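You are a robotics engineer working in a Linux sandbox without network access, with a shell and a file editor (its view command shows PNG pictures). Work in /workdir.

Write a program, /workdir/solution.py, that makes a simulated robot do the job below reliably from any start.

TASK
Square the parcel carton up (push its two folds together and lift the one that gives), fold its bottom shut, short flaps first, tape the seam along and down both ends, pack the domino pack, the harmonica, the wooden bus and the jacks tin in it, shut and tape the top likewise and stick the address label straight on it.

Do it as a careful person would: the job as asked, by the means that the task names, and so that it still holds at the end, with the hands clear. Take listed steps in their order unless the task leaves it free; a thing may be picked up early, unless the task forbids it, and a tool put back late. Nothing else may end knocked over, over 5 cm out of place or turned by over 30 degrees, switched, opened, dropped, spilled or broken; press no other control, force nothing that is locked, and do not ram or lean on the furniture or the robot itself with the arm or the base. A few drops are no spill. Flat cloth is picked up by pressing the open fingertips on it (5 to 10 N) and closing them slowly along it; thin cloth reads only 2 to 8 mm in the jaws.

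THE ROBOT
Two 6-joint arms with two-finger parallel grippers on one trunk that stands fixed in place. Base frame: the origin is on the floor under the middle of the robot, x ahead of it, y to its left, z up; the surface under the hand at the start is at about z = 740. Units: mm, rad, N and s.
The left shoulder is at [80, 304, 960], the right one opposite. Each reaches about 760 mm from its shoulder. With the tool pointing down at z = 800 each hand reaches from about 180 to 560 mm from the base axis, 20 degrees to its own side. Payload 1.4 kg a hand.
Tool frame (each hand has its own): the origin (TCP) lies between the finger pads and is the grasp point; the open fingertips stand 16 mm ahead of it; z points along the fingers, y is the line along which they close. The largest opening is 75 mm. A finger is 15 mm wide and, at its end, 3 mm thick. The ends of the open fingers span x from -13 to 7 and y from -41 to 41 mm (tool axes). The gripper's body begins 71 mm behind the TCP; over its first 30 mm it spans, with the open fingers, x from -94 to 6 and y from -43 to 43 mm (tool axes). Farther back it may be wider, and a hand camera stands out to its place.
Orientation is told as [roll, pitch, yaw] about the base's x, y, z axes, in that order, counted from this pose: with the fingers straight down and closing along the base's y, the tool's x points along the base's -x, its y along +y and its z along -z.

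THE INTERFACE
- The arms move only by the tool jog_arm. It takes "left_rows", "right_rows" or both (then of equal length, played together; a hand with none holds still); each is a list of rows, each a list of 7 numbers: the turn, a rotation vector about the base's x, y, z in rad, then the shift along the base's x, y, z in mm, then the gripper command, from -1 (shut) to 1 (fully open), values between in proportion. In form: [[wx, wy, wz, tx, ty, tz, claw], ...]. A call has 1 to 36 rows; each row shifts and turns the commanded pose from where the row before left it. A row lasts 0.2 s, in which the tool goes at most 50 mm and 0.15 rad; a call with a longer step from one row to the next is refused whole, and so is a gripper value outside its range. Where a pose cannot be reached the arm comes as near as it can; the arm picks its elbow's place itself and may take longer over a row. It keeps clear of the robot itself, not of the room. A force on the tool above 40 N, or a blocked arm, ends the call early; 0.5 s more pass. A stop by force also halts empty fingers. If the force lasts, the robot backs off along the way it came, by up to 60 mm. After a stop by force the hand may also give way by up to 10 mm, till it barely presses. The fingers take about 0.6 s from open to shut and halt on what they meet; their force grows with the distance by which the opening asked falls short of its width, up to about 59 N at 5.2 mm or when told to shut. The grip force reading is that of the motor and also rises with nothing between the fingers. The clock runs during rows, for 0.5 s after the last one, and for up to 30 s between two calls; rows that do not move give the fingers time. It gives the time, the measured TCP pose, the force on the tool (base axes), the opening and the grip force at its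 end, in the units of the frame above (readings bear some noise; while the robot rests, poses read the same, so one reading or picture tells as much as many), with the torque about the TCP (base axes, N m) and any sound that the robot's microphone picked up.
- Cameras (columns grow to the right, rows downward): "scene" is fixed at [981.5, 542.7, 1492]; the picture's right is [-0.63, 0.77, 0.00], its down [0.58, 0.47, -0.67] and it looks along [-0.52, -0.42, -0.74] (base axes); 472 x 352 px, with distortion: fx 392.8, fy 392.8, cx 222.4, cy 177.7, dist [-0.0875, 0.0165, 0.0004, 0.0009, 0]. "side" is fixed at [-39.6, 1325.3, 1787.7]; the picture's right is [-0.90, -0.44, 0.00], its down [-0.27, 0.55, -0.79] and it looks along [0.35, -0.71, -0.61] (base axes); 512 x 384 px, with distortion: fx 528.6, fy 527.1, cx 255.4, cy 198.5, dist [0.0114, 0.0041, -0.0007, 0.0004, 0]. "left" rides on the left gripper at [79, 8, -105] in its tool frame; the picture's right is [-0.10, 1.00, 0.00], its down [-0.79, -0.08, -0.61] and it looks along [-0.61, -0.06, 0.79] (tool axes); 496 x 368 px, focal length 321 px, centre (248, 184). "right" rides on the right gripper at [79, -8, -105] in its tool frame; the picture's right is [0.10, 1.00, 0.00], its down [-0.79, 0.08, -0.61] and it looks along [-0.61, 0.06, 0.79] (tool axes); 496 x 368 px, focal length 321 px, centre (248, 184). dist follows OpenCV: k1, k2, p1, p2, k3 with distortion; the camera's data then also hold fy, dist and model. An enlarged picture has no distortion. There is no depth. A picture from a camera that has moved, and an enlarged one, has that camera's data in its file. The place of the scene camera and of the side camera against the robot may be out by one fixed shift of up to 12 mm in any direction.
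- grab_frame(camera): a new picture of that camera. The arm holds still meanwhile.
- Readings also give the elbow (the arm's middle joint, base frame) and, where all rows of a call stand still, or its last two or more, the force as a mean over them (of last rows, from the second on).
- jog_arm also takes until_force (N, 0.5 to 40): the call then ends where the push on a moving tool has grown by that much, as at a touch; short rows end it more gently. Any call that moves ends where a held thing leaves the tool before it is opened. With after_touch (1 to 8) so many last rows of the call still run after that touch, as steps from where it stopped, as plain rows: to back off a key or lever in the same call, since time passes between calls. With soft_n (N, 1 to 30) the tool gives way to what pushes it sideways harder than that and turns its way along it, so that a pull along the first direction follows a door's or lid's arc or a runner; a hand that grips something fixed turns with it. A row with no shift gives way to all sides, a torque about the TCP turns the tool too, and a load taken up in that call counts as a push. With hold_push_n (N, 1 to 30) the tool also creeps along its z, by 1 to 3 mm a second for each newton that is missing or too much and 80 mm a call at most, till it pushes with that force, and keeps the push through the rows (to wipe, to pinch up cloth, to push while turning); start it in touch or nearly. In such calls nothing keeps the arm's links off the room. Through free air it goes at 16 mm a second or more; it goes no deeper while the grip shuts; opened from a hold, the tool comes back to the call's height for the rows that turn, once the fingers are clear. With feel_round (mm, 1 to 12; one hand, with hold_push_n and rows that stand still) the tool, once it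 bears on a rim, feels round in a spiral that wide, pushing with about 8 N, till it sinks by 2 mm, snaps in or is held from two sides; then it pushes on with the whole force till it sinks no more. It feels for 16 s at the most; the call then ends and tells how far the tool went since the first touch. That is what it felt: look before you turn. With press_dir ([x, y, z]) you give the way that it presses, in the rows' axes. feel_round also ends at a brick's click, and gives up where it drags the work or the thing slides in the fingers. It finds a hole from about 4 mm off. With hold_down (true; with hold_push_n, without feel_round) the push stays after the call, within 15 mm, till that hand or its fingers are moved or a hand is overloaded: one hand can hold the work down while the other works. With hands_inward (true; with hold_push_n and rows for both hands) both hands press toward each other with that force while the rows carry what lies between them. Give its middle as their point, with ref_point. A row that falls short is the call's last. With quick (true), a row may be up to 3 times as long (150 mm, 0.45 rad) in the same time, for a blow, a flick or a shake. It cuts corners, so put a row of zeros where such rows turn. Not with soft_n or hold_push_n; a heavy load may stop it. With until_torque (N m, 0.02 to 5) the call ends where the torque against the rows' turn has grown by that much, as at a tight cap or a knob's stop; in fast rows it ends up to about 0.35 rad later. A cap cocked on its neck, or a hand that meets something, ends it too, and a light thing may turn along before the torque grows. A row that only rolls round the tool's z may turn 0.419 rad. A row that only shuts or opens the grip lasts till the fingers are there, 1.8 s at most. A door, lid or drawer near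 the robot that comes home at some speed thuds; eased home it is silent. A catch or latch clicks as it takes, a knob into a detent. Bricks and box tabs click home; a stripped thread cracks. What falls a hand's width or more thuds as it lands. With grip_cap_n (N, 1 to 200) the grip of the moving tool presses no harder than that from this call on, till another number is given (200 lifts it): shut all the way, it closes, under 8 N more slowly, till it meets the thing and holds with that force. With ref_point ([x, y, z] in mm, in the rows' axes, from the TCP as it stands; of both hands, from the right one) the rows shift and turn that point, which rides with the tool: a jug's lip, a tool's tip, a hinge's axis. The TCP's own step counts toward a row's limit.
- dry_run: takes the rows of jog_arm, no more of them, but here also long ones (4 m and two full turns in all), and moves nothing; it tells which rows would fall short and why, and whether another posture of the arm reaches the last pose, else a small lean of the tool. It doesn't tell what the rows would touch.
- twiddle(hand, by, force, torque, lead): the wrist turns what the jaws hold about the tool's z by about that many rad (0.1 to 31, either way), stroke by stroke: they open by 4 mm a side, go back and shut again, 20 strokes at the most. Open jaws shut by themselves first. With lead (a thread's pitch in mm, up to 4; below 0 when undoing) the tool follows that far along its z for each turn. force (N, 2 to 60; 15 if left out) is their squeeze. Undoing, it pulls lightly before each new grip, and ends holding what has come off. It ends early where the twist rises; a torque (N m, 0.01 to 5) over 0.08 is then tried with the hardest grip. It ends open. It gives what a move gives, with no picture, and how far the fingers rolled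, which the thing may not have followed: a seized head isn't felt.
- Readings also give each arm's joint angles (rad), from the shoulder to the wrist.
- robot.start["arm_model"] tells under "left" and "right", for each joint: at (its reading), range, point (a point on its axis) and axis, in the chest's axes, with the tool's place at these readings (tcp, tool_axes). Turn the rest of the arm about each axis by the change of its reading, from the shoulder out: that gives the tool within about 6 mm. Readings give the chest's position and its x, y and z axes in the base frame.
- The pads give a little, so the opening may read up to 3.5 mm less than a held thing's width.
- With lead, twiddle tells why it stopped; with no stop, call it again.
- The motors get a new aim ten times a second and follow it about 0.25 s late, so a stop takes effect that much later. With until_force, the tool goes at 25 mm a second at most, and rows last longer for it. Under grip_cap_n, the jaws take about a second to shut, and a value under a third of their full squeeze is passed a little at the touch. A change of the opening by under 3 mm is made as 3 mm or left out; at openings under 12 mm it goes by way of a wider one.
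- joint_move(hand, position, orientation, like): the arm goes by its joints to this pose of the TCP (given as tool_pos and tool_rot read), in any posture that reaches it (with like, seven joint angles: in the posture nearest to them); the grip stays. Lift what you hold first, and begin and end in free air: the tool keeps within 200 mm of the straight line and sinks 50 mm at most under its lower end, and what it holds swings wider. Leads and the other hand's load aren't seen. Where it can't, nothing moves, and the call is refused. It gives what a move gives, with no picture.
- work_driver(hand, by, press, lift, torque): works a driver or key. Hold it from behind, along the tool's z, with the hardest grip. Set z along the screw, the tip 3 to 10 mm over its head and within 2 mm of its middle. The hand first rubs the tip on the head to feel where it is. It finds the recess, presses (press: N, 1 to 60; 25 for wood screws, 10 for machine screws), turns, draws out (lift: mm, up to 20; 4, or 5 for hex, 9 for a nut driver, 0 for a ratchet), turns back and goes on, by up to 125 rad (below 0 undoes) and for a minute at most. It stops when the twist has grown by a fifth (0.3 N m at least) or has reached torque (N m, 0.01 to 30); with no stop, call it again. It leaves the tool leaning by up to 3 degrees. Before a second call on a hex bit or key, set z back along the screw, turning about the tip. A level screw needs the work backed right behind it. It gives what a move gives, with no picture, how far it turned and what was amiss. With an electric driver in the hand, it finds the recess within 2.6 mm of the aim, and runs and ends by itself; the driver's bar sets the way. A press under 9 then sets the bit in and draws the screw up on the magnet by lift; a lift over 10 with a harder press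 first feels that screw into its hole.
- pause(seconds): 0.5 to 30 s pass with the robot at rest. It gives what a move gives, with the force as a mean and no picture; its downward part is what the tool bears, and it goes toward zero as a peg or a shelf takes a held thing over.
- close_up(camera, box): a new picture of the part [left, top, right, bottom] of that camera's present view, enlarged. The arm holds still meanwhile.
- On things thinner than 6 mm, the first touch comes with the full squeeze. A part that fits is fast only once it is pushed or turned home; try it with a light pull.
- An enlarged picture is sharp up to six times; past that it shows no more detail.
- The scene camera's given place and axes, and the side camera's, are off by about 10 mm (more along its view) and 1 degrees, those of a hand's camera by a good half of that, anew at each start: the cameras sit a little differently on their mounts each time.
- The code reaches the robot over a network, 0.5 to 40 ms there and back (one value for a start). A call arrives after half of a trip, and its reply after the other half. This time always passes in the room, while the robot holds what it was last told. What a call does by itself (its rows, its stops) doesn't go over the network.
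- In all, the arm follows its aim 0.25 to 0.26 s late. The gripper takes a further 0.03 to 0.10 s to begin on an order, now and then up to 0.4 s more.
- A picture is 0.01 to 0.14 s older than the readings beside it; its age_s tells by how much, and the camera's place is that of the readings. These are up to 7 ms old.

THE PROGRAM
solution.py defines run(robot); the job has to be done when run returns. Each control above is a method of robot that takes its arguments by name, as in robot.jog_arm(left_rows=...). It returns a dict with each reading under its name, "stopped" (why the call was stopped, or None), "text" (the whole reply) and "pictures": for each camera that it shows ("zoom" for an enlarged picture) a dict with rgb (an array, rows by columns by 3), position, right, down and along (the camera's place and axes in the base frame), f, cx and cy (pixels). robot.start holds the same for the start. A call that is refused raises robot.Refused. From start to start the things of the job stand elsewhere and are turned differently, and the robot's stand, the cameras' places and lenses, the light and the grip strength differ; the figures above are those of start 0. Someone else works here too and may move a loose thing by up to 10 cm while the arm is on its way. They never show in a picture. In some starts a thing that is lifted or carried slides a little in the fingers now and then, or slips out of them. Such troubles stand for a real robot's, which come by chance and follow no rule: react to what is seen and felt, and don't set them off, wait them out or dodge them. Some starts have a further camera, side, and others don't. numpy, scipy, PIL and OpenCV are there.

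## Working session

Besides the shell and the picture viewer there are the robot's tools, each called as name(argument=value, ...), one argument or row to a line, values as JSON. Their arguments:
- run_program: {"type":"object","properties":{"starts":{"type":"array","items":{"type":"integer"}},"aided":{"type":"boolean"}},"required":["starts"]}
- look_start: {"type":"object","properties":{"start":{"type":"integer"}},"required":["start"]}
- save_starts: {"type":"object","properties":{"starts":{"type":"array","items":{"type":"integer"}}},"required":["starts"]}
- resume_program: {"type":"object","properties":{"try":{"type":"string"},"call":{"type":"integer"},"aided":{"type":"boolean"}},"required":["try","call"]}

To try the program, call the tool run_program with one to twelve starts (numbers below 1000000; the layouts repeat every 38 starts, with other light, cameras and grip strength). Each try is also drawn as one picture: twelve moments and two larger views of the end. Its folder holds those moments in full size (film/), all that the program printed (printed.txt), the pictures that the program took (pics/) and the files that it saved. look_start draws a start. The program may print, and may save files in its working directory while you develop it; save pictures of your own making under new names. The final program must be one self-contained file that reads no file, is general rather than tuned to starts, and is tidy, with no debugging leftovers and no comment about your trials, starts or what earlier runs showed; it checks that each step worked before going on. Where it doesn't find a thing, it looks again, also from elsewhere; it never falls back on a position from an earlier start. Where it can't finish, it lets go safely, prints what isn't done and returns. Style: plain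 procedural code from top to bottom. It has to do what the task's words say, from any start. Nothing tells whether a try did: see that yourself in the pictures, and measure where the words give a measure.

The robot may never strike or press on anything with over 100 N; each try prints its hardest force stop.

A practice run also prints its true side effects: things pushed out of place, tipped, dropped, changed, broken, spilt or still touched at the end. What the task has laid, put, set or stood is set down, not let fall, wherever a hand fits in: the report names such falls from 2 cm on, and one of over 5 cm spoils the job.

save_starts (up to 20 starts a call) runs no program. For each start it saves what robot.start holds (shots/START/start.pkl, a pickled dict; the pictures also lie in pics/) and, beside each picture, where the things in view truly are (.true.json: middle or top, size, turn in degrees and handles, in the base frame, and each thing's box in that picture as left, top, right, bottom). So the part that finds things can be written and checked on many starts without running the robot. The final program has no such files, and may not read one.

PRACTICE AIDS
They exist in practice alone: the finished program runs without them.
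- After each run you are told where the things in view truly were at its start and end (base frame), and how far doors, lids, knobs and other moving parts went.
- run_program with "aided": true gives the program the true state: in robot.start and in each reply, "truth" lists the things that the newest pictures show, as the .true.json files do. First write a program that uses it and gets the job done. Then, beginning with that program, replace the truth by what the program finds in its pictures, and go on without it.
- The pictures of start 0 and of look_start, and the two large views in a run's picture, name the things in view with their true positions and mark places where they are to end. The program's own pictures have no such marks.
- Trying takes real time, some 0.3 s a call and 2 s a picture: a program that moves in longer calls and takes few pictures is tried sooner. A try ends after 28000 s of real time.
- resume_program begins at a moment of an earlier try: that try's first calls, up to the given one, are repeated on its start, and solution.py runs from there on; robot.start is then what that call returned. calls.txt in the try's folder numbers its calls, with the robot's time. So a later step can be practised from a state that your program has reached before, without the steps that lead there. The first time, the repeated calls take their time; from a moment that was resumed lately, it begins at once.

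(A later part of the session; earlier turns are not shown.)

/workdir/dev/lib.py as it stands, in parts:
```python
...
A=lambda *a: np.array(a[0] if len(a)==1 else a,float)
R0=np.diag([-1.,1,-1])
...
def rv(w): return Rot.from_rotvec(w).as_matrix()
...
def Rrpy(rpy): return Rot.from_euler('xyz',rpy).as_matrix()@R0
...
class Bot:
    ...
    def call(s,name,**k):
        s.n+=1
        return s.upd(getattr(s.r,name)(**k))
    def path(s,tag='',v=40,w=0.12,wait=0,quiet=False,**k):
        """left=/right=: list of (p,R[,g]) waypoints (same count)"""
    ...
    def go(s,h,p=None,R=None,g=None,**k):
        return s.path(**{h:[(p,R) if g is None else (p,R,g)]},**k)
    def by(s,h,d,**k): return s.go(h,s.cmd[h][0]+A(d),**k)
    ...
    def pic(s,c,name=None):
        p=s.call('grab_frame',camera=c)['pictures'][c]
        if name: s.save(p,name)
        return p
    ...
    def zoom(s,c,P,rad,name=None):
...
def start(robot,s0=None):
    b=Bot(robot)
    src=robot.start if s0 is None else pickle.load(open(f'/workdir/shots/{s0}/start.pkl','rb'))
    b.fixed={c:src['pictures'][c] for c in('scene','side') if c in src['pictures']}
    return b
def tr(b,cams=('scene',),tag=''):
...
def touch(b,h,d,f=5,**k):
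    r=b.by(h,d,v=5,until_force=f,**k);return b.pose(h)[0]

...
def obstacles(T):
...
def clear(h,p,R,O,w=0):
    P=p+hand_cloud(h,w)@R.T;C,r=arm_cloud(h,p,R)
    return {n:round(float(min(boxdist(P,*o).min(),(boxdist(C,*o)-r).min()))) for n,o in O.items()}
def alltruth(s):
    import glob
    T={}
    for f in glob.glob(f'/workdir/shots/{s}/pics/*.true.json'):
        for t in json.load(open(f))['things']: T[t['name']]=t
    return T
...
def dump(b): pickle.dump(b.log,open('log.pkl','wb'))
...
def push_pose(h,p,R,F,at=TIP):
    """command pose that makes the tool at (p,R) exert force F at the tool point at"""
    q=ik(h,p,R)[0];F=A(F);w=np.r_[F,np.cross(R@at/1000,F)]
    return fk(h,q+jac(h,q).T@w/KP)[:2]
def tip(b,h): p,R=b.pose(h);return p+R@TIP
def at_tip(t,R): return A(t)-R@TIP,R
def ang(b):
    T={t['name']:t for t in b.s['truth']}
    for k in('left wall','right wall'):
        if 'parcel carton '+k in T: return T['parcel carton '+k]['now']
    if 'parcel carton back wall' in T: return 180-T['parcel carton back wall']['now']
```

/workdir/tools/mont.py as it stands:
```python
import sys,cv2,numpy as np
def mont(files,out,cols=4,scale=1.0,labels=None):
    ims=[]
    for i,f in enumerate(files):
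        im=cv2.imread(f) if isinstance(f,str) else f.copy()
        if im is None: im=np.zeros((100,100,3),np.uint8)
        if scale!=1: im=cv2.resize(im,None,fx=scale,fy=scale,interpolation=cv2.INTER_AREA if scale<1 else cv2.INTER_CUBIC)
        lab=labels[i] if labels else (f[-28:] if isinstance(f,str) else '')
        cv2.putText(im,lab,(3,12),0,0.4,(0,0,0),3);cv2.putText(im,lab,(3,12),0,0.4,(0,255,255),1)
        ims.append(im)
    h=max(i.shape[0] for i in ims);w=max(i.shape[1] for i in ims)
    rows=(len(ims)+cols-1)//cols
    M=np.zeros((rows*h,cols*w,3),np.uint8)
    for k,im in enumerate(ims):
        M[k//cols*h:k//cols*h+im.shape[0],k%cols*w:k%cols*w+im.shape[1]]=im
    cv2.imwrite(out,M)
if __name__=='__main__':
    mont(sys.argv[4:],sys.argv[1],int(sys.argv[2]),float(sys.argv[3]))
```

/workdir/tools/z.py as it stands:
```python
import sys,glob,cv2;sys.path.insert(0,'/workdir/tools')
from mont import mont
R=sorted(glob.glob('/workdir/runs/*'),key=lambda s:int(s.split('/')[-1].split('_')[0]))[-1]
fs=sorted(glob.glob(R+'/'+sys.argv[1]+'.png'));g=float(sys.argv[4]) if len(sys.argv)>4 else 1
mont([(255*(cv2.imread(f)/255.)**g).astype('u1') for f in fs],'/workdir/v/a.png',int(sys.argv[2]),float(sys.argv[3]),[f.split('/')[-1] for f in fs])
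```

View /workdir/v/a.png

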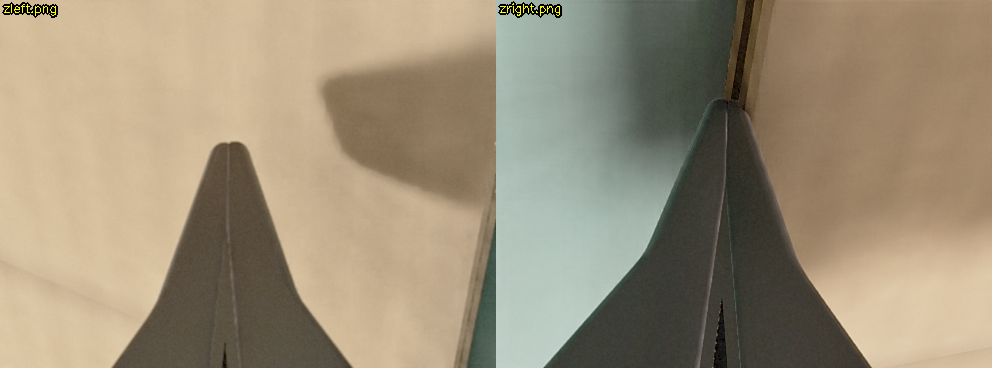

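```bash
cd /workdir; ls; cat dev/lib.py; cat solution.py; nproc; free -g
```

```text
dev
pics
runs
shots
solution.py
start0
tools
v
import numpy as np, json, pickle, cv2
from scipy.spatial.transform import Rotation as Rot
np.set_printoptions(precision=1,suppress=True,linewidth=170)
A=lambda *a: np.array(a[0] if len(a)==1 else a,float)
R0=np.diag([-1.,1,-1])
X,Y,Z=np.eye(3)
def unit(v): v=np.asarray(v,float); return v/np.linalg.norm(v)
def rv(w): return Rot.from_rotvec(w).as_matrix()
def logr(R): return Rot.from_matrix(R).as_rotvec()
def Rrpy(rpy): return Rot.from_euler('xyz',rpy).as_matrix()@R0
def rpy_of(R): return Rot.from_matrix(R@R0.T).as_euler('xyz')
def frame(z,x=None,y=None):
    z=unit(z)
    if x is not None:
        x=unit(A(x)-z*(z@A(x))); y=np.cross(z,x)
    else:
        y=unit(A(y)-z*(z@A(y))); x=np.cross(y,z)
    return np.c_[x,y,z]
BASE={'left':A(60,300,960),'right':A(60,-300,960)}
LO=A(-2.583,-1.536,0.035,-1.536,0.035,-2.059);HI=A(3.019,2.059,3.054,1.536,3.107,2.059)
L2=np.hypot(245,60);B2=np.arctan2(60,245)
def ik(h,p,R):
    """six joint angles and the margin (rad) to the nearest limit"""
    sg=-1 if h=='left' else 1
    w=A(p)-44*R[:,0]-166.3*R[:,2]-BASE[h]
    a=np.arctan2(w[1],w[0]); e=A(np.cos(a),np.sin(a),0); n=A(-e[1],e[0],0)
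    z=R[:,2]; ph=np.arctan2(z@e,z[2])
    if ph<-1.0: ph+=2*np.pi
    b=np.arcsin(np.clip(z@n,-1,1))
    r=w@e-20-74*np.sin(ph); hh=w[2]-74*np.cos(ph); D=np.hypot(r,hh)
    c=(D*D-264**2-L2**2)/(2*264*L2)
    el=np.arccos(np.clip(c,-1,1))
    q2=np.arctan2(r,hh)-np.arctan2(L2*np.sin(el),264+L2*np.cos(el))
    q3=el+B2; q4=ph-q2-q3
    Rn=rv(Z*a)@rv(Y*(ph-np.pi))@rv(X*b)@R0
    M=Rn.T@R; roll=np.arctan2(M[1,0],M[0,0])
    q=A(sg*a,q2,q3,q4,np.pi/2-sg*b,sg*roll)
    m=min((q-LO).min(),(HI-q).min(),el-0.25 if c<1 else -0.25-(c-1))
    return q,m
def fk(h,q):
    sg=-1 if h=='left' else 1
    a=sg*q[0]; ph=q[1]+q[2]+q[3]; b=(np.pi/2-q[4])*sg
    e=A(np.cos(a),np.sin(a),0)
    d=lambda t: e*np.sin(t)+Z*np.cos(t)
    sh=BASE[h]+20*e; el=sh+264*d(q[1]); wr=el+L2*d(q[1]+q[2]-B2); w5=wr+74*d(ph)
    R=rv(Z*a)@rv(Y*(ph-np.pi))@rv(X*b)@R0@rv(Z*sg*q[5])
    return w5+44*R[:,0]+166.3*R[:,2],R,(sh,el,wr,w5)
def cam_in_tool(h):
    s=1 if h=='left' else -1
    return A(79,8*s,-105),np.c_[unit([-0.10*s,1,0]),unit([-0.79,-0.08*s,-0.61]),unit([-0.61,-0.06*s,0.79])]
class Bot:
    def __init__(s,robot):
        s.r=robot;s.s=robot.start;s.cmd={};s.g={};s.truth={};s.n=0;s.log=[]
        s.upd(robot.start)
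        for h in BASE: s.sync(h); s.g[h]=float(np.clip(s.s[h+'_grip_width']/37.5-1,-1,1))
    def upd(s,r):
        if 'left_tool_pos' in r: s.s=r
        for t in r.get('truth') or []: s.truth[t['name']]=t
        s.last=r
        s.log.append({k:v for k,v in r.items() if k not in('pictures','text','arm_model')})
        return r
    def pose(s,h): return A(s.s[h+'_tool_pos']),Rrpy(s.s[h+'_tool_rot'])
    def q(s,h): return A(s.s[h+'_joint angles'])[[0,1,3,4,5,6]]
    def sync(s,h): s.cmd[h]=s.pose(h)
    def show(s,tag='',hs=('left','right')):
        r=s.s
        print(f"[{s.n}] t={r['time_s']} {tag}",'STOP' if r['stopped'] else '',end='')
        for h in hs:
            p,R=s.pose(h)
            print('   ',h[0],p,'err',p-s.cmd[h][0],np.degrees(logr(R@s.cmd[h][1].T)),'F',A(r[h+'_force']),'w',r[h+'_grip_width'],r[h+'_gripper_force'])
        for l in r['text'].split('\n'):
            if not l.startswith(('left_','right_','chest','time_s','left joints','right joints')): print('    !',l[:130]) if 'as much as was asked' not in l else 0
    def call(s,name,**k):
        s.n+=1
        return s.upd(getattr(s.r,name)(**k))
    def path(s,tag='',v=40,w=0.12,wait=0,quiet=False,**k):
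        """left=/right=: list of (p,R[,g]) waypoints (same count)"""
        W={h:k.pop(h) for h in list(BASE) if h in k}
        rows={h:[] for h in W};cur={h:s.cmd[h] for h in W};poses={h:[] for h in W}
        for i in range(len(next(iter(W.values())))):
            d={};n=1
            for h in W:
                wp=W[h][i];p=cur[h][0] if wp[0] is None else A(wp[0]);R=cur[h][1] if wp[1] is None else wp[1]
                if len(wp)>2: s.g[h]=wp[2]
                d[h]=(logr(R@cur[h][1].T),p-cur[h][0])
                n=max(n,int(np.ceil(max(np.linalg.norm(d[h][0])/w,np.linalg.norm(d[h][1])/v)-1e-6)))
                m=ik(h,p,R)
                if m[1]<0: print('   UNREACH',h,p,m[0].round(2).tolist(),round(m[1],2))
            for h in W:
                for j in range(1,n+1):
                    rows[h].append([float(x) for x in np.r_[d[h][0]/n,d[h][1]/n,s.g[h]]])
                    poses[h].append((cur[h][0]+d[h][1]*j/n,rv(d[h][0]*j/n)@cur[h][1]))
                cur[h]=poses[h][-1]
        for h in W:
            rows[h]+=[[0]*6+[float(s.g[h])]]*wait;poses[h]+=[cur[h]]*wait
        N=len(rows[h])
        for i in range(0,N,36):
            r=s.call('jog_arm',**{h+'_rows':rows[h][i:i+36] for h in W},**k)
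            for h in W: s.cmd[h]=poses[h][min(i+35,N-1)]
            s.log[-1]['cmd']=dict(s.cmd)
            if r['stopped']:
                if not quiet: s.show(tag,list(W))
                for h in W: s.sync(h)
                return r
        if not quiet: s.show(tag,list(W))
        return r
    def go(s,h,p=None,R=None,g=None,**k):
        return s.path(**{h:[(p,R) if g is None else (p,R,g)]},**k)
    def by(s,h,d,**k): return s.go(h,s.cmd[h][0]+A(d),**k)
    def grip(s,h,g,**k): return s.go(h,g=g,wait=k.pop('wait',3),**k)
    def jm(s,h,p,R,tag=''):
        q,m=ik(h,p,R)
        r=s.call('joint_move',hand=h,position=[float(x) for x in p],orientation=[float(x) for x in rpy_of(R)],like=[float(x) for x in np.insert(q,2,0)])
        s.cmd[h]=(A(p),R);s.show(tag+' jm',[h]);return r
    def pic(s,c,name=None):
        p=s.call('grab_frame',camera=c)['pictures'][c]
        if name: s.save(p,name)
        return p
    def save(s,p,name):
        cv2.imwrite(name+'.png',p['rgb'][:,:,::-1]);pickle.dump((p,dict(s.truth),s.log[-1],{k:v for k,v in s.s.items() if k!='pictures'}),open(name+'.pkl','wb'))
    def caminfo(s,c):
        if c in BASE:
            p,R=s.pose(c);t,C=cam_in_tool(c);C=R@C
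            return dict(position=p+R@t,right=C[:,0],down=C[:,1],along=C[:,2],f=321.4,cx=248,cy=184,size=(496,368))
        return s.fixed[c]
    def zoom(s,c,P,rad,name=None):
        k=s.caminfo(c);d=A(P)-k['position'];zz=d@k['along']
        u=k['cx']+k['f']*(d@k['right'])/zz;v=k['cy']+k['f']*(d@k['down'])/zz
        W,H=k['size'] if 'size' in k else k['rgb'].shape[1::-1]
        hh=min(k['f']*rad/zz,H/2);ww=hh*W/H
        u=np.clip(u,ww,W-ww);v=np.clip(v,hh,H-hh)
        p=s.call('close_up',camera=c,box=[int(u-ww),int(v-hh),int(u+ww),int(v+hh)])['pictures']['zoom']
        if name: s.save(p,name)
        return p
def look_pose(h,target,dist,az,el,uv=(248,110),roll=0):
    """tool pose that has the target at pixel uv, seen from direction (az,el) in degrees"""
    az,el=np.radians([az,el]);d=A(np.cos(az)*np.cos(el),np.sin(az)*np.cos(el),-np.sin(el))
    t,C=cam_in_tool(h);ray=unit(C@A((uv[0]-248)/321.4,(uv[1]-184)/321.4,1))
    F1=frame(ray,y=Y);F2=frame(d,y=A(-np.sin(az),np.cos(az),0))
    R=rv(d*roll)@F2@F1.T
    return A(target)-d*dist-R@t,R
def start(robot,s0=None):
    b=Bot(robot)
    src=robot.start if s0 is None else pickle.load(open(f'/workdir/shots/{s0}/start.pkl','rb'))
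    b.fixed={c:src['pictures'][c] for c in('scene','side') if c in src['pictures']}
    return b
def tr(b,cams=('scene',),tag=''):
    if cams: b.truth={}
    for c in cams: b.pic(c)
    o=[]
    for n,t in b.truth.items():
        if 'carton' in n:
            n=n.replace('parcel carton','').strip()
            if 'now' in t: o.append(''.join(w[0] for w in n.replace('back','K').split())+f"={t['now']:.0f}")
            elif 'centre' in t: o.append(f"C{t['centre']} yaw{t['yaw']} tilt{t['tilt']}")
    print('  TRUTH',tag,'; '.join(sorted(o)))
def touch(b,h,d,f=5,**k):
    r=b.by(h,d,v=5,until_force=f,**k);return b.pose(h)[0]

def correct(b,des,k=1.0,**kw):
    """move the command so that the measured pose nears the desired one; des={hand:(p,R)}"""
    W={}
    for h,(p,R) in des.items():
        pm,Rm=b.pose(h);pc,Rc=b.cmd[h]
        W[h]=[(pc+k*(A(p)-pm),rv(k*logr(R@Rm.T))@Rc)]
    return b.path(**W,**kw)
def hand_cloud(h,w=0):
    P=[]
    for z,x0,t in((16,-5,3),(8,-12,4),(0,-19,6),(-10,-28,8),(-22,-39,13),(-35,-52,19),(-48,-72,25),(-57,-94,25),(-68,-94,25)):
        for x in np.linspace(x0,6,2+int((6-x0)/14)):
            for s in(-1,1):
                P+=[(x,s*w/2,z),(x,s*(w/2+t),z)]
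    nf=len(P)
    for z in(-70,-90):
        for x in np.linspace(-94,6,6):
            for y in np.linspace(-45,45,5): P.append((x,y,z))
    for z in(-110,-135,-160,-190):
        for a in np.arange(0,6.28,.785): P.append((-44+29*np.cos(a),29*np.sin(a),z))
    P+=[(-85,y,-113) for y in(-15,15)]
    s=1 if h=='left' else -1
    P+=[(x,6*s,-127) for x in(0,20,40,60)]
    P+=[(88+dx,8*s+dy,-122+dz) for dx,dz in((-16,0),(16,0),(0,-16),(0,16)) for dy in(-14,14)]
    return A(P)
def arm_cloud(h,p,R):
    q,m=ik(h,p,R);_,_,(sh,el,wr,w5)=fk(h,q)
    d=unit(w5-wr);e=unit((w5-BASE[h])*[1,1,0]);n=np.cross(Z,e);o=np.cross(d,n)
    S=[(w5+o*t,30) for t in(0,25,50)]+[(wr,38),((wr+w5)/2+o*30,32)]+[(el+(wr-el)*t,36) for t in np.linspace(0,.9,6)]+[(sh+(el-sh)*t,40) for t in np.linspace(.3,1,4)]
    return A([c for c,r in S]),A([r for c,r in S])
def boxdist(P,c,R,half):
    d=np.abs((P-c)@R)-half
    return np.linalg.norm(np.maximum(d,0),axis=1)+np.minimum(d.max(1),0)
def obstacles(T):
    O={}
    for n,t in T.items():
        if 'centre' in t and 'size' in t and 'carton' not in n and 'gun' not in n:
            O[n]=(A(t['centre']),rv(Z*np.radians(t['yaw'])),A(t['size'])/2+[0,0,.5])
    if 'red tape gun' in T:
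        t=T['red tape gun'];R=rv(Z*np.radians(t['yaw']));c=A(t['centre'])
        O['roll']=(c+R@A(30,12,0),R,A(50,50,29));O['handle']=(c+R@A(-93,-18,0),R,A(61,13,17));O['roller']=(c+R@A(120,-40,0),R,A(34,24,27))
    return O
def clear(h,p,R,O,w=0):
    P=p+hand_cloud(h,w)@R.T;C,r=arm_cloud(h,p,R)
    return {n:round(float(min(boxdist(P,*o).min(),(boxdist(C,*o)-r).min()))) for n,o in O.items()}
def alltruth(s):
    import glob
    T={}
    for f in glob.glob(f'/workdir/shots/{s}/pics/*.true.json'):
        for t in json.load(open(f))['things']: T[t['name']]=t
    return T
TIP=A(0,0,16)

def jac(h,q):
    p,R,_=fk(h,q);J=np.zeros((6,6))
    for i in range(6):
        d=np.zeros(6);d[i]=1e-5;p2,R2,_=fk(h,q+d);J[:3,i]=(p2-p)/1e-2;J[3:,i]=logr(R2@R.T)/1e-5
    return J
def dump(b): pickle.dump(b.log,open('log.pkl','wb'))
KP=A(250,220,220,11,12,9.5)
def push_pose(h,p,R,F,at=TIP):
    """command pose that makes the tool at (p,R) exert force F at the tool point at"""
    q=ik(h,p,R)[0];F=A(F);w=np.r_[F,np.cross(R@at/1000,F)]
    return fk(h,q+jac(h,q).T@w/KP)[:2]
def tip(b,h): p,R=b.pose(h);return p+R@TIP
def at_tip(t,R): return A(t)-R@TIP,R
def ang(b):
    T={t['name']:t for t in b.s['truth']}
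    for k in('left wall','right wall'):
        if 'parcel carton '+k in T: return T['parcel carton '+k]['now']
    if 'parcel carton back wall' in T: return 180-T['parcel carton back wall']['now']
import sys;sys.path.insert(0,'/workdir/dev')
from lib import *
def run(robot):
    b=start(robot)
    b.go('left',[300,330,960],R0,quiet=True)
    RP=Rrpy([0,-0.35,0])
    b.path(right=[([455,30,850],RP,1),([455,30,790],RP)],quiet=True)
    p=touch(b,'right',[0,0,-40],quiet=True)
    b.by('right',[0,0,-5],quiet=True)
    b.by('right',[-60,-5,0],v=10);tr(b,())
    b.by('right',[0,0,100],quiet=True)
    c=A(b.truth['parcel carton']['centre']);x=c[0];yl=c[1]+110;yr=yl-370
    RL=rv(X*-0.55)@Rrpy([0,-0.3,0]);RR=rv(X*0.35)@Rrpy([0,-0.3,0])
    tl=A(x,yl+12,775)-RL@TIP;tr_=A(x,yr-12,775)-RR@TIP
    O=obstacles(alltruth(4));print(clear('left',tl-22*Z,RL,O),clear('right',tr_-22*Z,RR,O))
    b.path(left=[(tl+100*Z,RL,-1),(tl,RL)],right=[(tr_+100*Z,RR,-1),(tr_,RR)],quiet=True)
    pl=touch(b,'left',[0,0,-40],quiet=True);pr=touch(b,'right',[0,0,-40],quiet=True)
    print(tip(b,'left'),tip(b,'right'))
    b.path(left=[(pl+[0,0,-2],RL)],right=[(pr+[0,0,8],RR)],quiet=True)
    p=touch(b,'right',[0,50,0],5)
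    tr(b)
    for h in BASE: b.zoom(h,tip(b,h),20,'z'+h)
    dump(b)
2
               total        used        free      shared  buff/cache   available
Mem:               3           0           3           0           0           3
Swap:              0           0           0
```

View /workdir/start0/pics/000_scene.png

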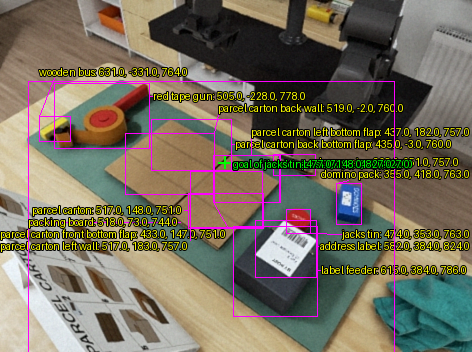

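```bash
cd /workdir; cat > /tmp/t.py <<'E'
import sys;sys.path.insert(0,'/workdir/dev')
from lib import *
for s in range(38):
    T=alltruth(s);B=T['packing board'];c=T['parcel carton'];g=T['red tape gun']
    f=lambda n:(A(T[n]['centre'])[:2]-A(B['centre'])[:2]).round().astype(int).tolist()+[round(T[n].get('yaw',0))] if n in T else None
    print(s,A(B['centre'])[:2].round().astype(int),round(B['yaw']),'C',f('parcel carton'),'G',f('red tape gun'),'F',f('label feeder'),'d',f('domino pack'),'h',f('harmonica'),'j',f('jacks tin'),'b',f('wooden bus'))
print(json.dumps({k:{a:b for a,b in v.items() if a not in('box','name')} for k,v in alltruth(8).items() if k in('parcel carton','red tape gun','address label','parcel carton left wall','parcel carton front bottom flap')}))
E
python3 /tmp/t.py | sed 's/, /,/g'
```

```text
0 [518  73] -89 C [-1,75,-89] G [-13,-301,3] F [97,311,-89] d [-163,345,24] h [-190,178,107] j [-44,280,-79] b [113,-404,180]Traceback (most recent call last):
  File "/tmp/t.py", line 4, in <module>
    T=alltruth(s);B=T['packing board'];c=T['parcel carton'];g=T['red tape gun']
                    ~^^^^^^^^^^^^^^^^^
KeyError: 'packing board'
```

```bash
cd /workdir; cat > /tmp/t.py <<'E'
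import sys;sys.path.insert(0,'/workdir/dev')
from lib import *
for s in range(38):
    T=alltruth(s);g=T['red tape gun'];B=A(T['packing board']['centre']) if 'packing board' in T else A(g['centre'])+[15,301,0]
    f=lambda n:(A(T[n]['centre'])[:2]-B[:2]).round().astype(int).tolist()+[round(T[n].get('yaw',0))] if n in T else None
    print(s,B[:2].round().astype(int),'C',f('parcel carton'),'G',f('red tape gun'),'F',f('label feeder'),'d',f('domino pack'),'h',f('harmonica'),'j',f('jacks tin'),'b',f('wooden bus'))
print(json.dumps({k:{a:b for a,b in v.items() if a not in('box','name')} for k,v in alltruth(8).items() if k in('parcel carton','red tape gun','address label','parcel carton left wall','parcel carton front bottom flap')}))
E
python3 /tmp/t.py | sed 's/, /,/g'
```

```text
0 [518  73] C [-1,75,-89] G [-13,-301,3] F [97,311,-89] d [-163,345,24] h [-190,178,107] j [-44,280,-79] b [113,-404,180]
1 [410  78] C [2,75,-90] G [-15,-301,2] F [103,310,-90] d [-134,406,-69] h [-143,223,162] j [-38,280,-80] b [-21,-438,-149]Traceback (most recent call last):
  File "/tmp/t.py", line 4, in <module>
    T=alltruth(s);g=T['red tape gun'];B=A(T['packing board']['centre']) if 'packing board' in T else A(g['centre'])+[15,301,0]
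                    ~^^^^^^^^^^^^^^^^
KeyError: 'red tape gun'
```

```bash
cd /workdir; cat > /tmp/t.py <<'E'
import sys;sys.path.insert(0,'/workdir/dev')
from lib import *
for s in range(38):
    T=alltruth(s);B=A(T['packing board']['centre']) if 'packing board' in T else A(T['red tape gun']['centre'])+[15,301,0]
    f=lambda n:(A(T[n]['centre'])[:2]-B[:2]).round().astype(int).tolist()+[round(T[n].get('yaw',0))] if n in T else None
    print(s,B[:2].round().astype(int),'C',f('parcel carton'),'G',f('red tape gun'),'d',f('domino pack'),'h',f('harmonica'),'j',f('jacks tin'),'b',f('wooden bus'))
print(json.dumps({k:{a:b for a,b in v.items() if a not in('box','name')} for k,v in alltruth(8).items() if k in('parcel carton','red tape gun','address label','parcel carton left wall','parcel carton front bottom flap')}))
E
python3 /tmp/t.py | sed 's/, /,/g'
```

```text
0 [518  73] C [-1,75,-89] G [-13,-301,3] d [-163,345,24] h [-190,178,107] j [-44,280,-79] b [113,-404,180]
1 [410  78] C [2,75,-90] G [-15,-301,2] d [-134,406,-69] h [-143,223,162] j [-38,280,-80] b [-21,-438,-149]
2 [420 -70] C [-1,75,-89] G None d [-158,367,-21] h [-175,228,-58] j [-56,324,39] b [-53,-425,146]
3 [506  -6] C [1,75,-90] G None d [-114,308,100] h [-160,150,88] j [-34,327,72] b [46,-417,152]
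4 [455  30] C [0,75,-90] G None d [-143,366,-157] h [-149,253,11] j [60,426,-170] b [85,-437,-173]
5 [488  37] C [0,75,-90] G None d [-103,420,-143] h [-145,175,91] j [-10,306,20] b [70,-422,-26]
6 [511  28] C [-1,75,-89] G None d [-192,313,-89] h [-76,265,67] j [-23,440,-95] b [129,-416,170]
7 [507  94] C [-17,52,-100] G [-13,-301,3] d [-114,417,-15] h [-135,265,104] j [-13,275,-81] b [35,-428,3]
8 [458 -68] C [2,75,-91] G None d [-98,404,-15] h [-154,86,97] j [18,424,163] b [112,-447,-41]
9 [499 -84] C [1,75,-91] G None d [-59,401,-3] h [-183,194,-104] j [-37,324,-103] b [-79,-429,-133]
10 [467  84] C [2,75,-91] G None d [-164,408,61] h [-76,241,157] j [-37,326,-53] b [-4,-443,-174]
11 [455 -81] C [0,75,-90] G None d [-139,406,-35] h [-112,259,-120] j [-24,313,55] b [-32,-431,-56]
12 [419  79] C [3,75,-92] G [-26,-300,0] d [-113,361,-8] h [-128,258,-143] j [-6,295,-158] b [69,-437,-6]
13 [505  30] C [0,75,-90] G None d [-188,339,93] h [-120,285,-93] j [-53,322,172] b [124,-423,-156]
14 [351  45] C [2,75,-91] G None d [-109,434,-151] h [-132,263,-77] j [-16,328,-4] b [-63,-447,35]
15 [508  79] C [-25,76,-66] G None d [-70,382,108] h [-159,253,-121] j [-40,289,-104] b [-59,-435,40]
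16 [505 -70] C [0,75,-90] G [-16,-301,2] d [-65,400,-2] h [-88,274,-135] j [50,443,-171] b [33,-450,-134]
17 [509 -33] C [1,75,-91] G None d [-125,416,12] h [-147,251,135] j [-25,317,-125] b None
18 [405 -70] C [0,75,-90] G None d [-151,396,-155] h [-120,285,-93] j [-25,436,164] b [-61,-453,-108]
19 [ 456 -111] C [-1,75,-89] G None d [-150,406,168] h [-167,220,-99] j [-44,279,-79] b [120,-436,64]
20 [410  39] C [2,75,-91] G [-20,-301,1] d [-70,425,30] h [-139,257,12] j [-31,314,7] b [19,-449,-60]
21 [410  84] C [0,75,-90] G [-14,-301,2] d [-129,410,-103] h [-122,284,-93] j [-25,296,155] b [-10,-426,-19]
22 [460 -10] C [0,75,-90] G None d [-84,424,-35] h [-153,270,-98] j [-41,280,-80] b [-66,-450,-79]
23 [ 455 -120] C [0,75,-90] G None d [-65,400,-2] h [-178,127,70] j [46,426,-54] b [-4,-441,123]
24 [455 -70] C [-28,61,-77] G None d [-157,373,-80] h [-118,239,116] j [39,442,34] b [127,-424,-82]
25 [452 -13] C [0,75,-90] G None d [-84,406,63] h [-142,267,152] j [-13,256,-168] b [86,-438,-47]
26 [456 -20] C [0,75,-90] G [-16,-301,2] d [-145,365,1] h [-140,246,12] j [-40,280,-80] b [101,-440,-61]
27 [ 496 -107] C [0,75,-90] G None d [-156,431,-143] h [-97,251,1] j [-11,338,20] b [126,-431,-141]
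28 [505 -20] C [0,75,-90] G None d [-140,407,179] h [-71,276,135] j [27,425,100] b [-51,-428,56]
29 [401 -73] C [0,75,-90] G [-17,-301,2] d [-121,416,138] h [-125,216,8] j [-4,313,-90] b [50,-440,-1]
30 [455  30] C [0,75,-90] G None d [-134,403,-67] h [-120,285,-93] j [-49,298,-79] b [-36,-439,57]
31 [405  80] C [23,77,-90] G [-16,-301,2] d [-103,394,74] h [-166,235,60] j [28,415,92] b [-18,-443,-111]
32 [463  96] C [1,75,-91] G [-21,-300,1] d [-152,419,113] h [-157,215,2] j [-31,383,75] b [-19,-440,51]
33 [541  23] C [-29,62,-92] G None d [-135,382,-179] h [-144,288,91] j [-40,298,19] b [-57,-436,-119]
34 [516 -71] C [-1,75,-90] G [-16,-301,2] d [-139,387,-138] h [-131,250,-77] j [-42,280,-80] b [31,-428,2]
35 [403 -80] C [-41,57,-75] G None d [-102,416,87] h [-24,218,-174] j [-42,314,-179] b [144,-435,158]
36 [418 -73] C [1,74,-91] G None d [-156,378,51] h [-187,238,89] j [-11,308,-29] b [90,-418,152]
37 [397  -8] C [7,67,-71] G [-15,-301,1] d [-131,439,-9] h [-141,230,4] j [16,433,-98] b [75,-438,100]
{"parcel carton": {"centre": [460.0,7.0,751.0],"size": [220.0,91.0,4.0],"yaw": -91.0,"tilt": 0,"foot_top_z": [749.0,752.0]},"address label": {"centre": [533.0,240.0,824.0],"size": [76.0,100.0,0.0],"yaw": -91.0,"tilt": 0,"foot_top_z": [823.0,825.0]},"parcel carton front bottom flap": {"centre": [376.0,8.0,751.0],"handles": [[347.0,45.0,751.0]],"moves": "turns","axis": [0.02,1.0,0.0],"pivot": [414.0,8.0,751.0],"now": 0.0,"shut_open": [90.0,0.0]},"parcel carton left wall": {"centre": [461.0,42.0,757.0],"moves": "turns","axis": [-1.0,0.02,0.0],"pivot": [459.0,-33.0,758.0],"now": 2.0,"shut_open": [90.0,0.0]}}
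```

```bash
cd /workdir; cat > solution.py <<'E'
import sys;sys.path.insert(0,'/workdir/dev')
from lib import *
def run(robot):
    b=start(robot)
    c=A(b.truth['parcel carton']['centre']);x=c[0];yA=c[1]+110;yB=c[1]-110;yC=yB-150;xe=x-45.5-76
    RL=rv(Y*-0.5)@rv(Z*-np.pi/2)@R0
    RR=rv(X*0.45)@Rrpy([0,-0.2,0])
    O=obstacles(alltruth(30));tl=A(xe-15,yA-135,749);t2=A(x-30,yC-10,749)
    print(clear('left',*at_tip(tl,RL),O),clear('right',*at_tip(t2,RR),O))
    b.path(left=[at_tip(tl+130*Z,RL)+(-1,),at_tip(tl+20*Z,RL)],right=[at_tip(t2+150*Z,RR)+(-1,),at_tip(t2+20*Z,RR)],quiet=True)
    pl=touch(b,'left',[0,0,-40],quiet=True);pr=touch(b,'right',[0,0,-40],quiet=True)
    print('tips',tip(b,'left'),tip(b,'right'))
    b.path(left=[(pl+[0,0,7],RL),(pl+[28,0,7],RL)],right=[(pr+[0,0,2],RR),(None,None)],v=8);tr(b,())
    b.zoom('left',tip(b,'left'),25,'z1')
    pl=touch(b,'left',[0,0,-20],quiet=True);print('pin',tip(b,'left'))
    b.go('left',*push_pose('left',pl,RL,[0,0,-10]))
    b.zoom('left',tip(b,'left'),25,'z2');tr(b)
    c=A(b.truth['parcel carton']['centre']);yB=c[1]-110
    p=touch(b,'right',[0,45,0],4);tr(b,())
    t0=tip(b,'right');r0=yB-t0[1];print('r0',r0)
    for th in(10,20,30,45,60,75,90):
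        a=np.radians(th);r=r0-10*max(0,1-th/45)
        b.go('right',*at_tip(t0+[0,r0-r*np.cos(a),r*np.sin(a)],RR),v=10,quiet=True)
        print(th,'ang',ang(b),'F',A(b.s['right_force']),b.s['stopped']);tr(b,())
    b.pic('scene','s1')
    b.by('right',[0,-40,20],v=10,wait=4,quiet=True);tr(b,())
    b.call('pause',seconds=3);tr(b,())
    b.pic('scene','s2')
    dump(b)
E
```

```text
(no output)
```

run_program(
  starts=[30],
  aided=true,
)

```text
start 30: the program ran to its end; ended at 27 s after 21 calls; force stops 0; side effects: parcel board is still touched; picture: runs/014_start30/film.png
truly, at the start (base frame, mm): parcel carton middle [455.0, 105.0, 751.0], turned -90.0 degrees; domino pack middle [321.0, 433.0, 763.0], turned -67.0 degrees; parcel carton inside top [415.0, 105.0, 827.0], turned -90.0 degrees; harmonica middle [335.0, 315.0, 759.0], turned -93.0 degrees; wooden bus middle [419.0, -409.0, 764.0], turned 57.0 degrees; jacks tin middle [406.0, 328.0, 763.0], turned -79.0 degrees; address label middle [523.0, 340.0, 824.0], turned -90.0 degrees; parcel carton back bottom flap middle [371.0, -45.0, 760.0], turned to 0.0 degrees (shut 90.0, open 0.0); parcel carton right bottom flap middle [375.0, -80.0, 753.0], turned to -0.0 degrees (shut 90.0, open 0.0); parcel carton front bottom flap middle [371.0, 105.0, 751.0], turned to 0.0 degrees (shut 90.0, open 0.0); parcel carton back wall middle [455.0, -45.0, 760.0], turned to 178.0 degrees (shut 90.0, open 0.0); parcel carton left bottom flap middle [375.0, 140.0, 757.0], turned to 0.0 degrees (shut 90.0, open 0.0); parcel carton right wall middle [455.0, -80.0, 753.0], turned to 2.0 degrees (shut 90.0, open 0.0); packing board middle [455.0, 30.0, 744.0], turned -90.0 degrees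; parcel carton left wall middle [455.0, 140.0, 757.0], turned to 2.0 degrees (shut 90.0, open 0.0); parcel carton back top flap middle [539.0, -45.0, 760.0], turned to 0.0 degrees (shut 90.0, open 0.0)
truly, at the end (base frame, mm): parcel carton middle [483.0, 139.0, 751.0], turned -98.0 degrees; domino pack middle [321.0, 433.0, 763.0], turned -68.0 degrees; parcel carton inside top [444.0, 145.0, 828.0], turned -98.0 degrees; harmonica middle [335.0, 315.0, 759.0], turned -93.0 degrees; wooden bus middle [419.0, -409.0, 764.0], turned 57.0 degrees; jacks tin middle [406.0, 328.0, 763.0], turned -79.0 degrees; address label middle [523.0, 340.0, 824.0], turned -90.0 degrees; parcel carton back bottom flap middle [379.0, 3.0, 760.0], turned to 0.5 degrees (shut 90.0, open 0.0); parcel carton front bottom flap middle [400.0, 151.0, 751.0], turned to -0.1 degrees (shut 90.0, open 0.0); parcel carton right bottom flap middle [378.0, -33.0, 753.0], turned to -0.1 degrees (shut 90.0, open 0.0); parcel carton left bottom flap middle [409.0, 185.0, 757.0], turned to -0.0 degrees (shut 90.0, open 0.0); packing board middle [455.0, 30.0, 744.0], turned -90.0 degrees; parcel carton right wall middle [457.0, -44.0, 753.0], turned to 2.0 degrees (shut 90.0, open 0.0); parcel carton back wall middle [462.0, -9.0, 760.0], turned to 178.0 degrees (shut 90.0, open 0.0); parcel carton left wall middle [488.0, 174.0, 757.0], turned to 2.0 degrees (shut 90.0, open 0.0); parcel carton right top flap middle [536.0, -55.0, 753.0], turned to -0.0 degrees (shut 90.0, open 0.0)
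truly, parts that move: parcel carton back bottom flap turns from 90 (shut) to 0 (open) degrees: 0 at the start, 0 to 0.9 on the way, 0.5 at the end; parcel carton right bottom flap turns from 90 (shut) to 0 (open) degrees: -0 at the start, -0.4 to -0 on the way, -0.1 at the end; parcel carton front bottom flap turns from 90 (shut) to 0 (open) degrees: 0 at the start, -0.1 to 0 on the way, -0.1 at the end; parcel carton back wall turns from 90 (shut) to 0 (open) degrees: 178 at the start, 178 to 178 on the way, 178 at the end; parcel carton left bottom flap turns from 90 (shut) to 0 (open) degrees: 0 at the start, 0 to 0 on the way, -0 at the end; parcel carton right wall turns from 90 (shut) to 0 (open) degrees: 2 at the start, 2 to 2 on the way, 2 at the end; parcel carton left wall turns from 90 (shut) to 0 (open) degrees: 2 at the start, 2 to 2 on the way, 2 at the end; parcel carton back top flap turns from 90 (shut) to 0 (open) degrees: 0 at the start, 0 to 0 on the way, 0 at the end
{'domino pack': 228, 'harmonica': 143, 'wooden bus': 374, 'jacks tin': 190, 'address label': 239, 'packing board': -1} {'domino pack': 554, 'harmonica': 431, 'wooden bus': 123, 'jacks tin': 461, 'address label': 468, 'packing board': -2}
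tips [319.1  81.  747.9] [ 423.9 -163.4  748.8]
[4] t=9.2      l [337.9  82.3 769.3] err [-1.5  1.5  0.4] [-0.2 -0.1  0.2] F [-1.2  1.3  1.5] w 0.0 40.0
    r [ 421.3 -171.9  763.9] err [ 0.5 -1.5 -0.9] [-0.3 -0.1 -0.2] F [ 1.5 -0.1 -1.1] w 0.0 40.3
  TRUTH  C[470.0, 105.0, 751.0] yaw-94.0 tilt0; Kbf=0; Ktf=0; Kw=178; fbf=0; lbf=0; lw=2; rbf=-0; rtf=-0; rw=2
pin [346.8  82.9 753.6]
[7] t=11.0      l [332.1  82.9 760.7] err [10.8 -3.6  7. ] [ 0.  -3.3 -0.1] F [1.4 0.2 7.7] w 0.0 40.5
  TRUTH  C[470.0, 104.0, 751.0] yaw-94.0 tilt0; Kbf=0; Kw=178; fbf=-0; lbf=-0; rbf=-0; rtf=-0; rw=2
[10] t=13.3      r [ 419.4 -127.8  763.6] err [-1.4 -2.4 -1.2] [-0.5  0.   0.1] F [-2.5 -0.8  0.5] w 0.0 40.5
  TRUTH  C[482.0, 135.0, 751.0] yaw-98.0 tilt0; Kbf=0; Kw=178; fbf=-0; lbf=-0; rbf=-0; rtf=-0; rw=2
r0 115.09911875219542
10 ang 2.0 F [ 0.7 -1.1 -1.7] None
  TRUTH  C[483.0, 139.0, 751.0] yaw-98.0 tilt0; Kbf=0; Kw=178; fbf=-0; lbf=-0; rbf=-0; rtf=-0; rw=2
20 ang 2.0 F [-0.8 -0.5 -0.6] None
  TRUTH  C[483.0, 139.0, 751.0] yaw-98.0 tilt0; Kbf=0; Kw=178; fbf=-0; lbf=-0; rbf=-0; rtf=-0; rw=2
30 ang 2.0 F [ 1.3  0.  -1.5] None
  TRUTH  C[483.0, 139.0, 751.0] yaw-98.0 tilt0; Kbf=0; Ktf=0; Kw=178; fbf=-0; lbf=-0; rbf=-0; rtf=-0; rw=2
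45 ang 2.0 F [ 0.5  0.4 -1.4] None
  TRUTH  C[483.0, 139.0, 751.0] yaw-98.0 tilt0; Kbf=0; Ktf=0; Kw=178; fbf=-0; lbf=-0; rbf=-0; rtf=-0; rw=2
60 ang 2.0 F [-0.9 -1.  -1.1] None
  TRUTH  C[483.0, 139.0, 751.0] yaw-98.0 tilt0; Kbf=0; Ktf=0; Kw=178; fbf=-0; lbf=-0; rbf=-0; rtf=-0; rw=2
75 ang 2.0 F [-2.6 -0.5  0.3] None
  TRUTH  C[483.0, 139.0, 751.0] yaw-98.0 tilt0; Kbf=0; Ktf=0; Kw=178; fbf=-0; lbf=-0; rbf=-0; rtf=-0; rw=2
90 ang 2.0 F [-2.2 -1.8  0. ] None
  TRUTH  C[483.0, 139.0, 751.0] yaw-98.0 tilt0; Kbf=0; Ktf=0; Kw=178; fbf=-0; lbf=-0; lw=2; rbf=-0; rtf=-0; rw=2
  TRUTH  C[483.0, 139.0, 751.0] yaw-98.0 tilt0; Kbf=0; Ktf=0; Kw=178; fbf=-0; lbf=-0; lw=2; rbf=-0; rtf=-0; rw=2
  TRUTH  C[483.0, 139.0, 751.0] yaw-98.0 tilt0; Kbf=0; Ktf=0; Kw=178; fbf=-0; lbf=-0; lw=2; rbf=-0; rtf=-0; rw=2
```

```bash
cd /workdir; python3 tools/z.py '[zs][12].png' 2 1
```

```text
Traceback (most recent call last):
  File "/workdir/tools/z.py", line 5, in <module>
    mont([(255*(cv2.imread(f)/255.)**g).astype('u1') for f in fs],'/workdir/v/a.png',int(sys.argv[2]),float(sys.argv[3]),[f.split('/')[-1] for f in fs])
    ~~~~^^^^^^^^^^^^^^^^^^^^^^^^^^^^^^^^^^^^^^^^^^^^^^^^^^^^^^^^^^^^^^^^^^^^^^^^^^^^^^^^^^^^^^^^^^^^^^^^^^^^^^^^^^^^^^^^^^^^^^^^^^^^^^^^^^^^^^^^^^^^^^^^
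  File "/workdir/tools/mont.py", line 11, in mont
    h=max(i.shape[0] for i in ims);w=max(i.shape[1] for i in ims)
ValueError: max() iterable argument is empty
```

View /workdir/v/a.png

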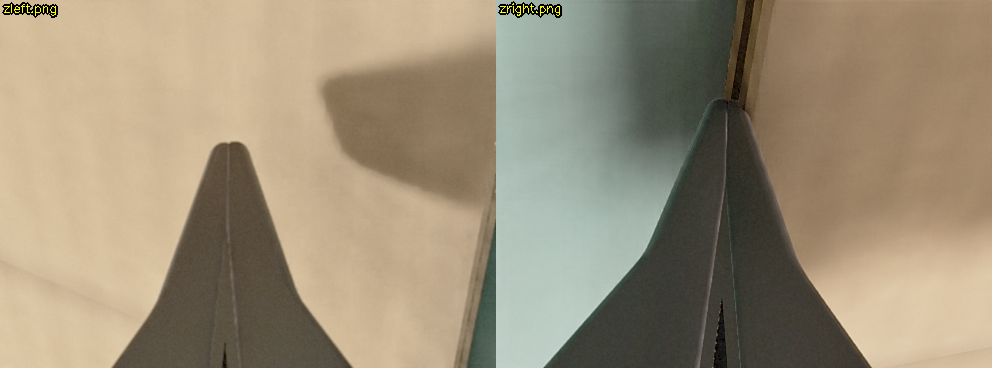

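```bash
cd /workdir; cat tools/z.py; ls runs/014_start30; python3 tools/z.py '[zs][12]' 2 1
```

```text
import sys,glob,cv2;sys.path.insert(0,'/workdir/tools')
from mont import mont
R=sorted(glob.glob('/workdir/runs/*'),key=lambda s:int(s.split('/')[-1].split('_')[0]))[-1]
fs=sorted(glob.glob(R+'/'+sys.argv[1]+'.png'));g=float(sys.argv[4]) if len(sys.argv)>4 else 1
mont([(255*(cv2.imread(f)/255.)**g).astype('u1') for f in fs],'/workdir/v/a.png',int(sys.argv[2]),float(sys.argv[3]),[f.split('/')[-1] for f in fs])
calls.txt
film
film.png
log.pkl
pics
printed.txt
s1.pkl
s1.png
s2.pkl
s2.png
solution.py
z1.pkl
z1.png
z2.pkl
z2.png
```

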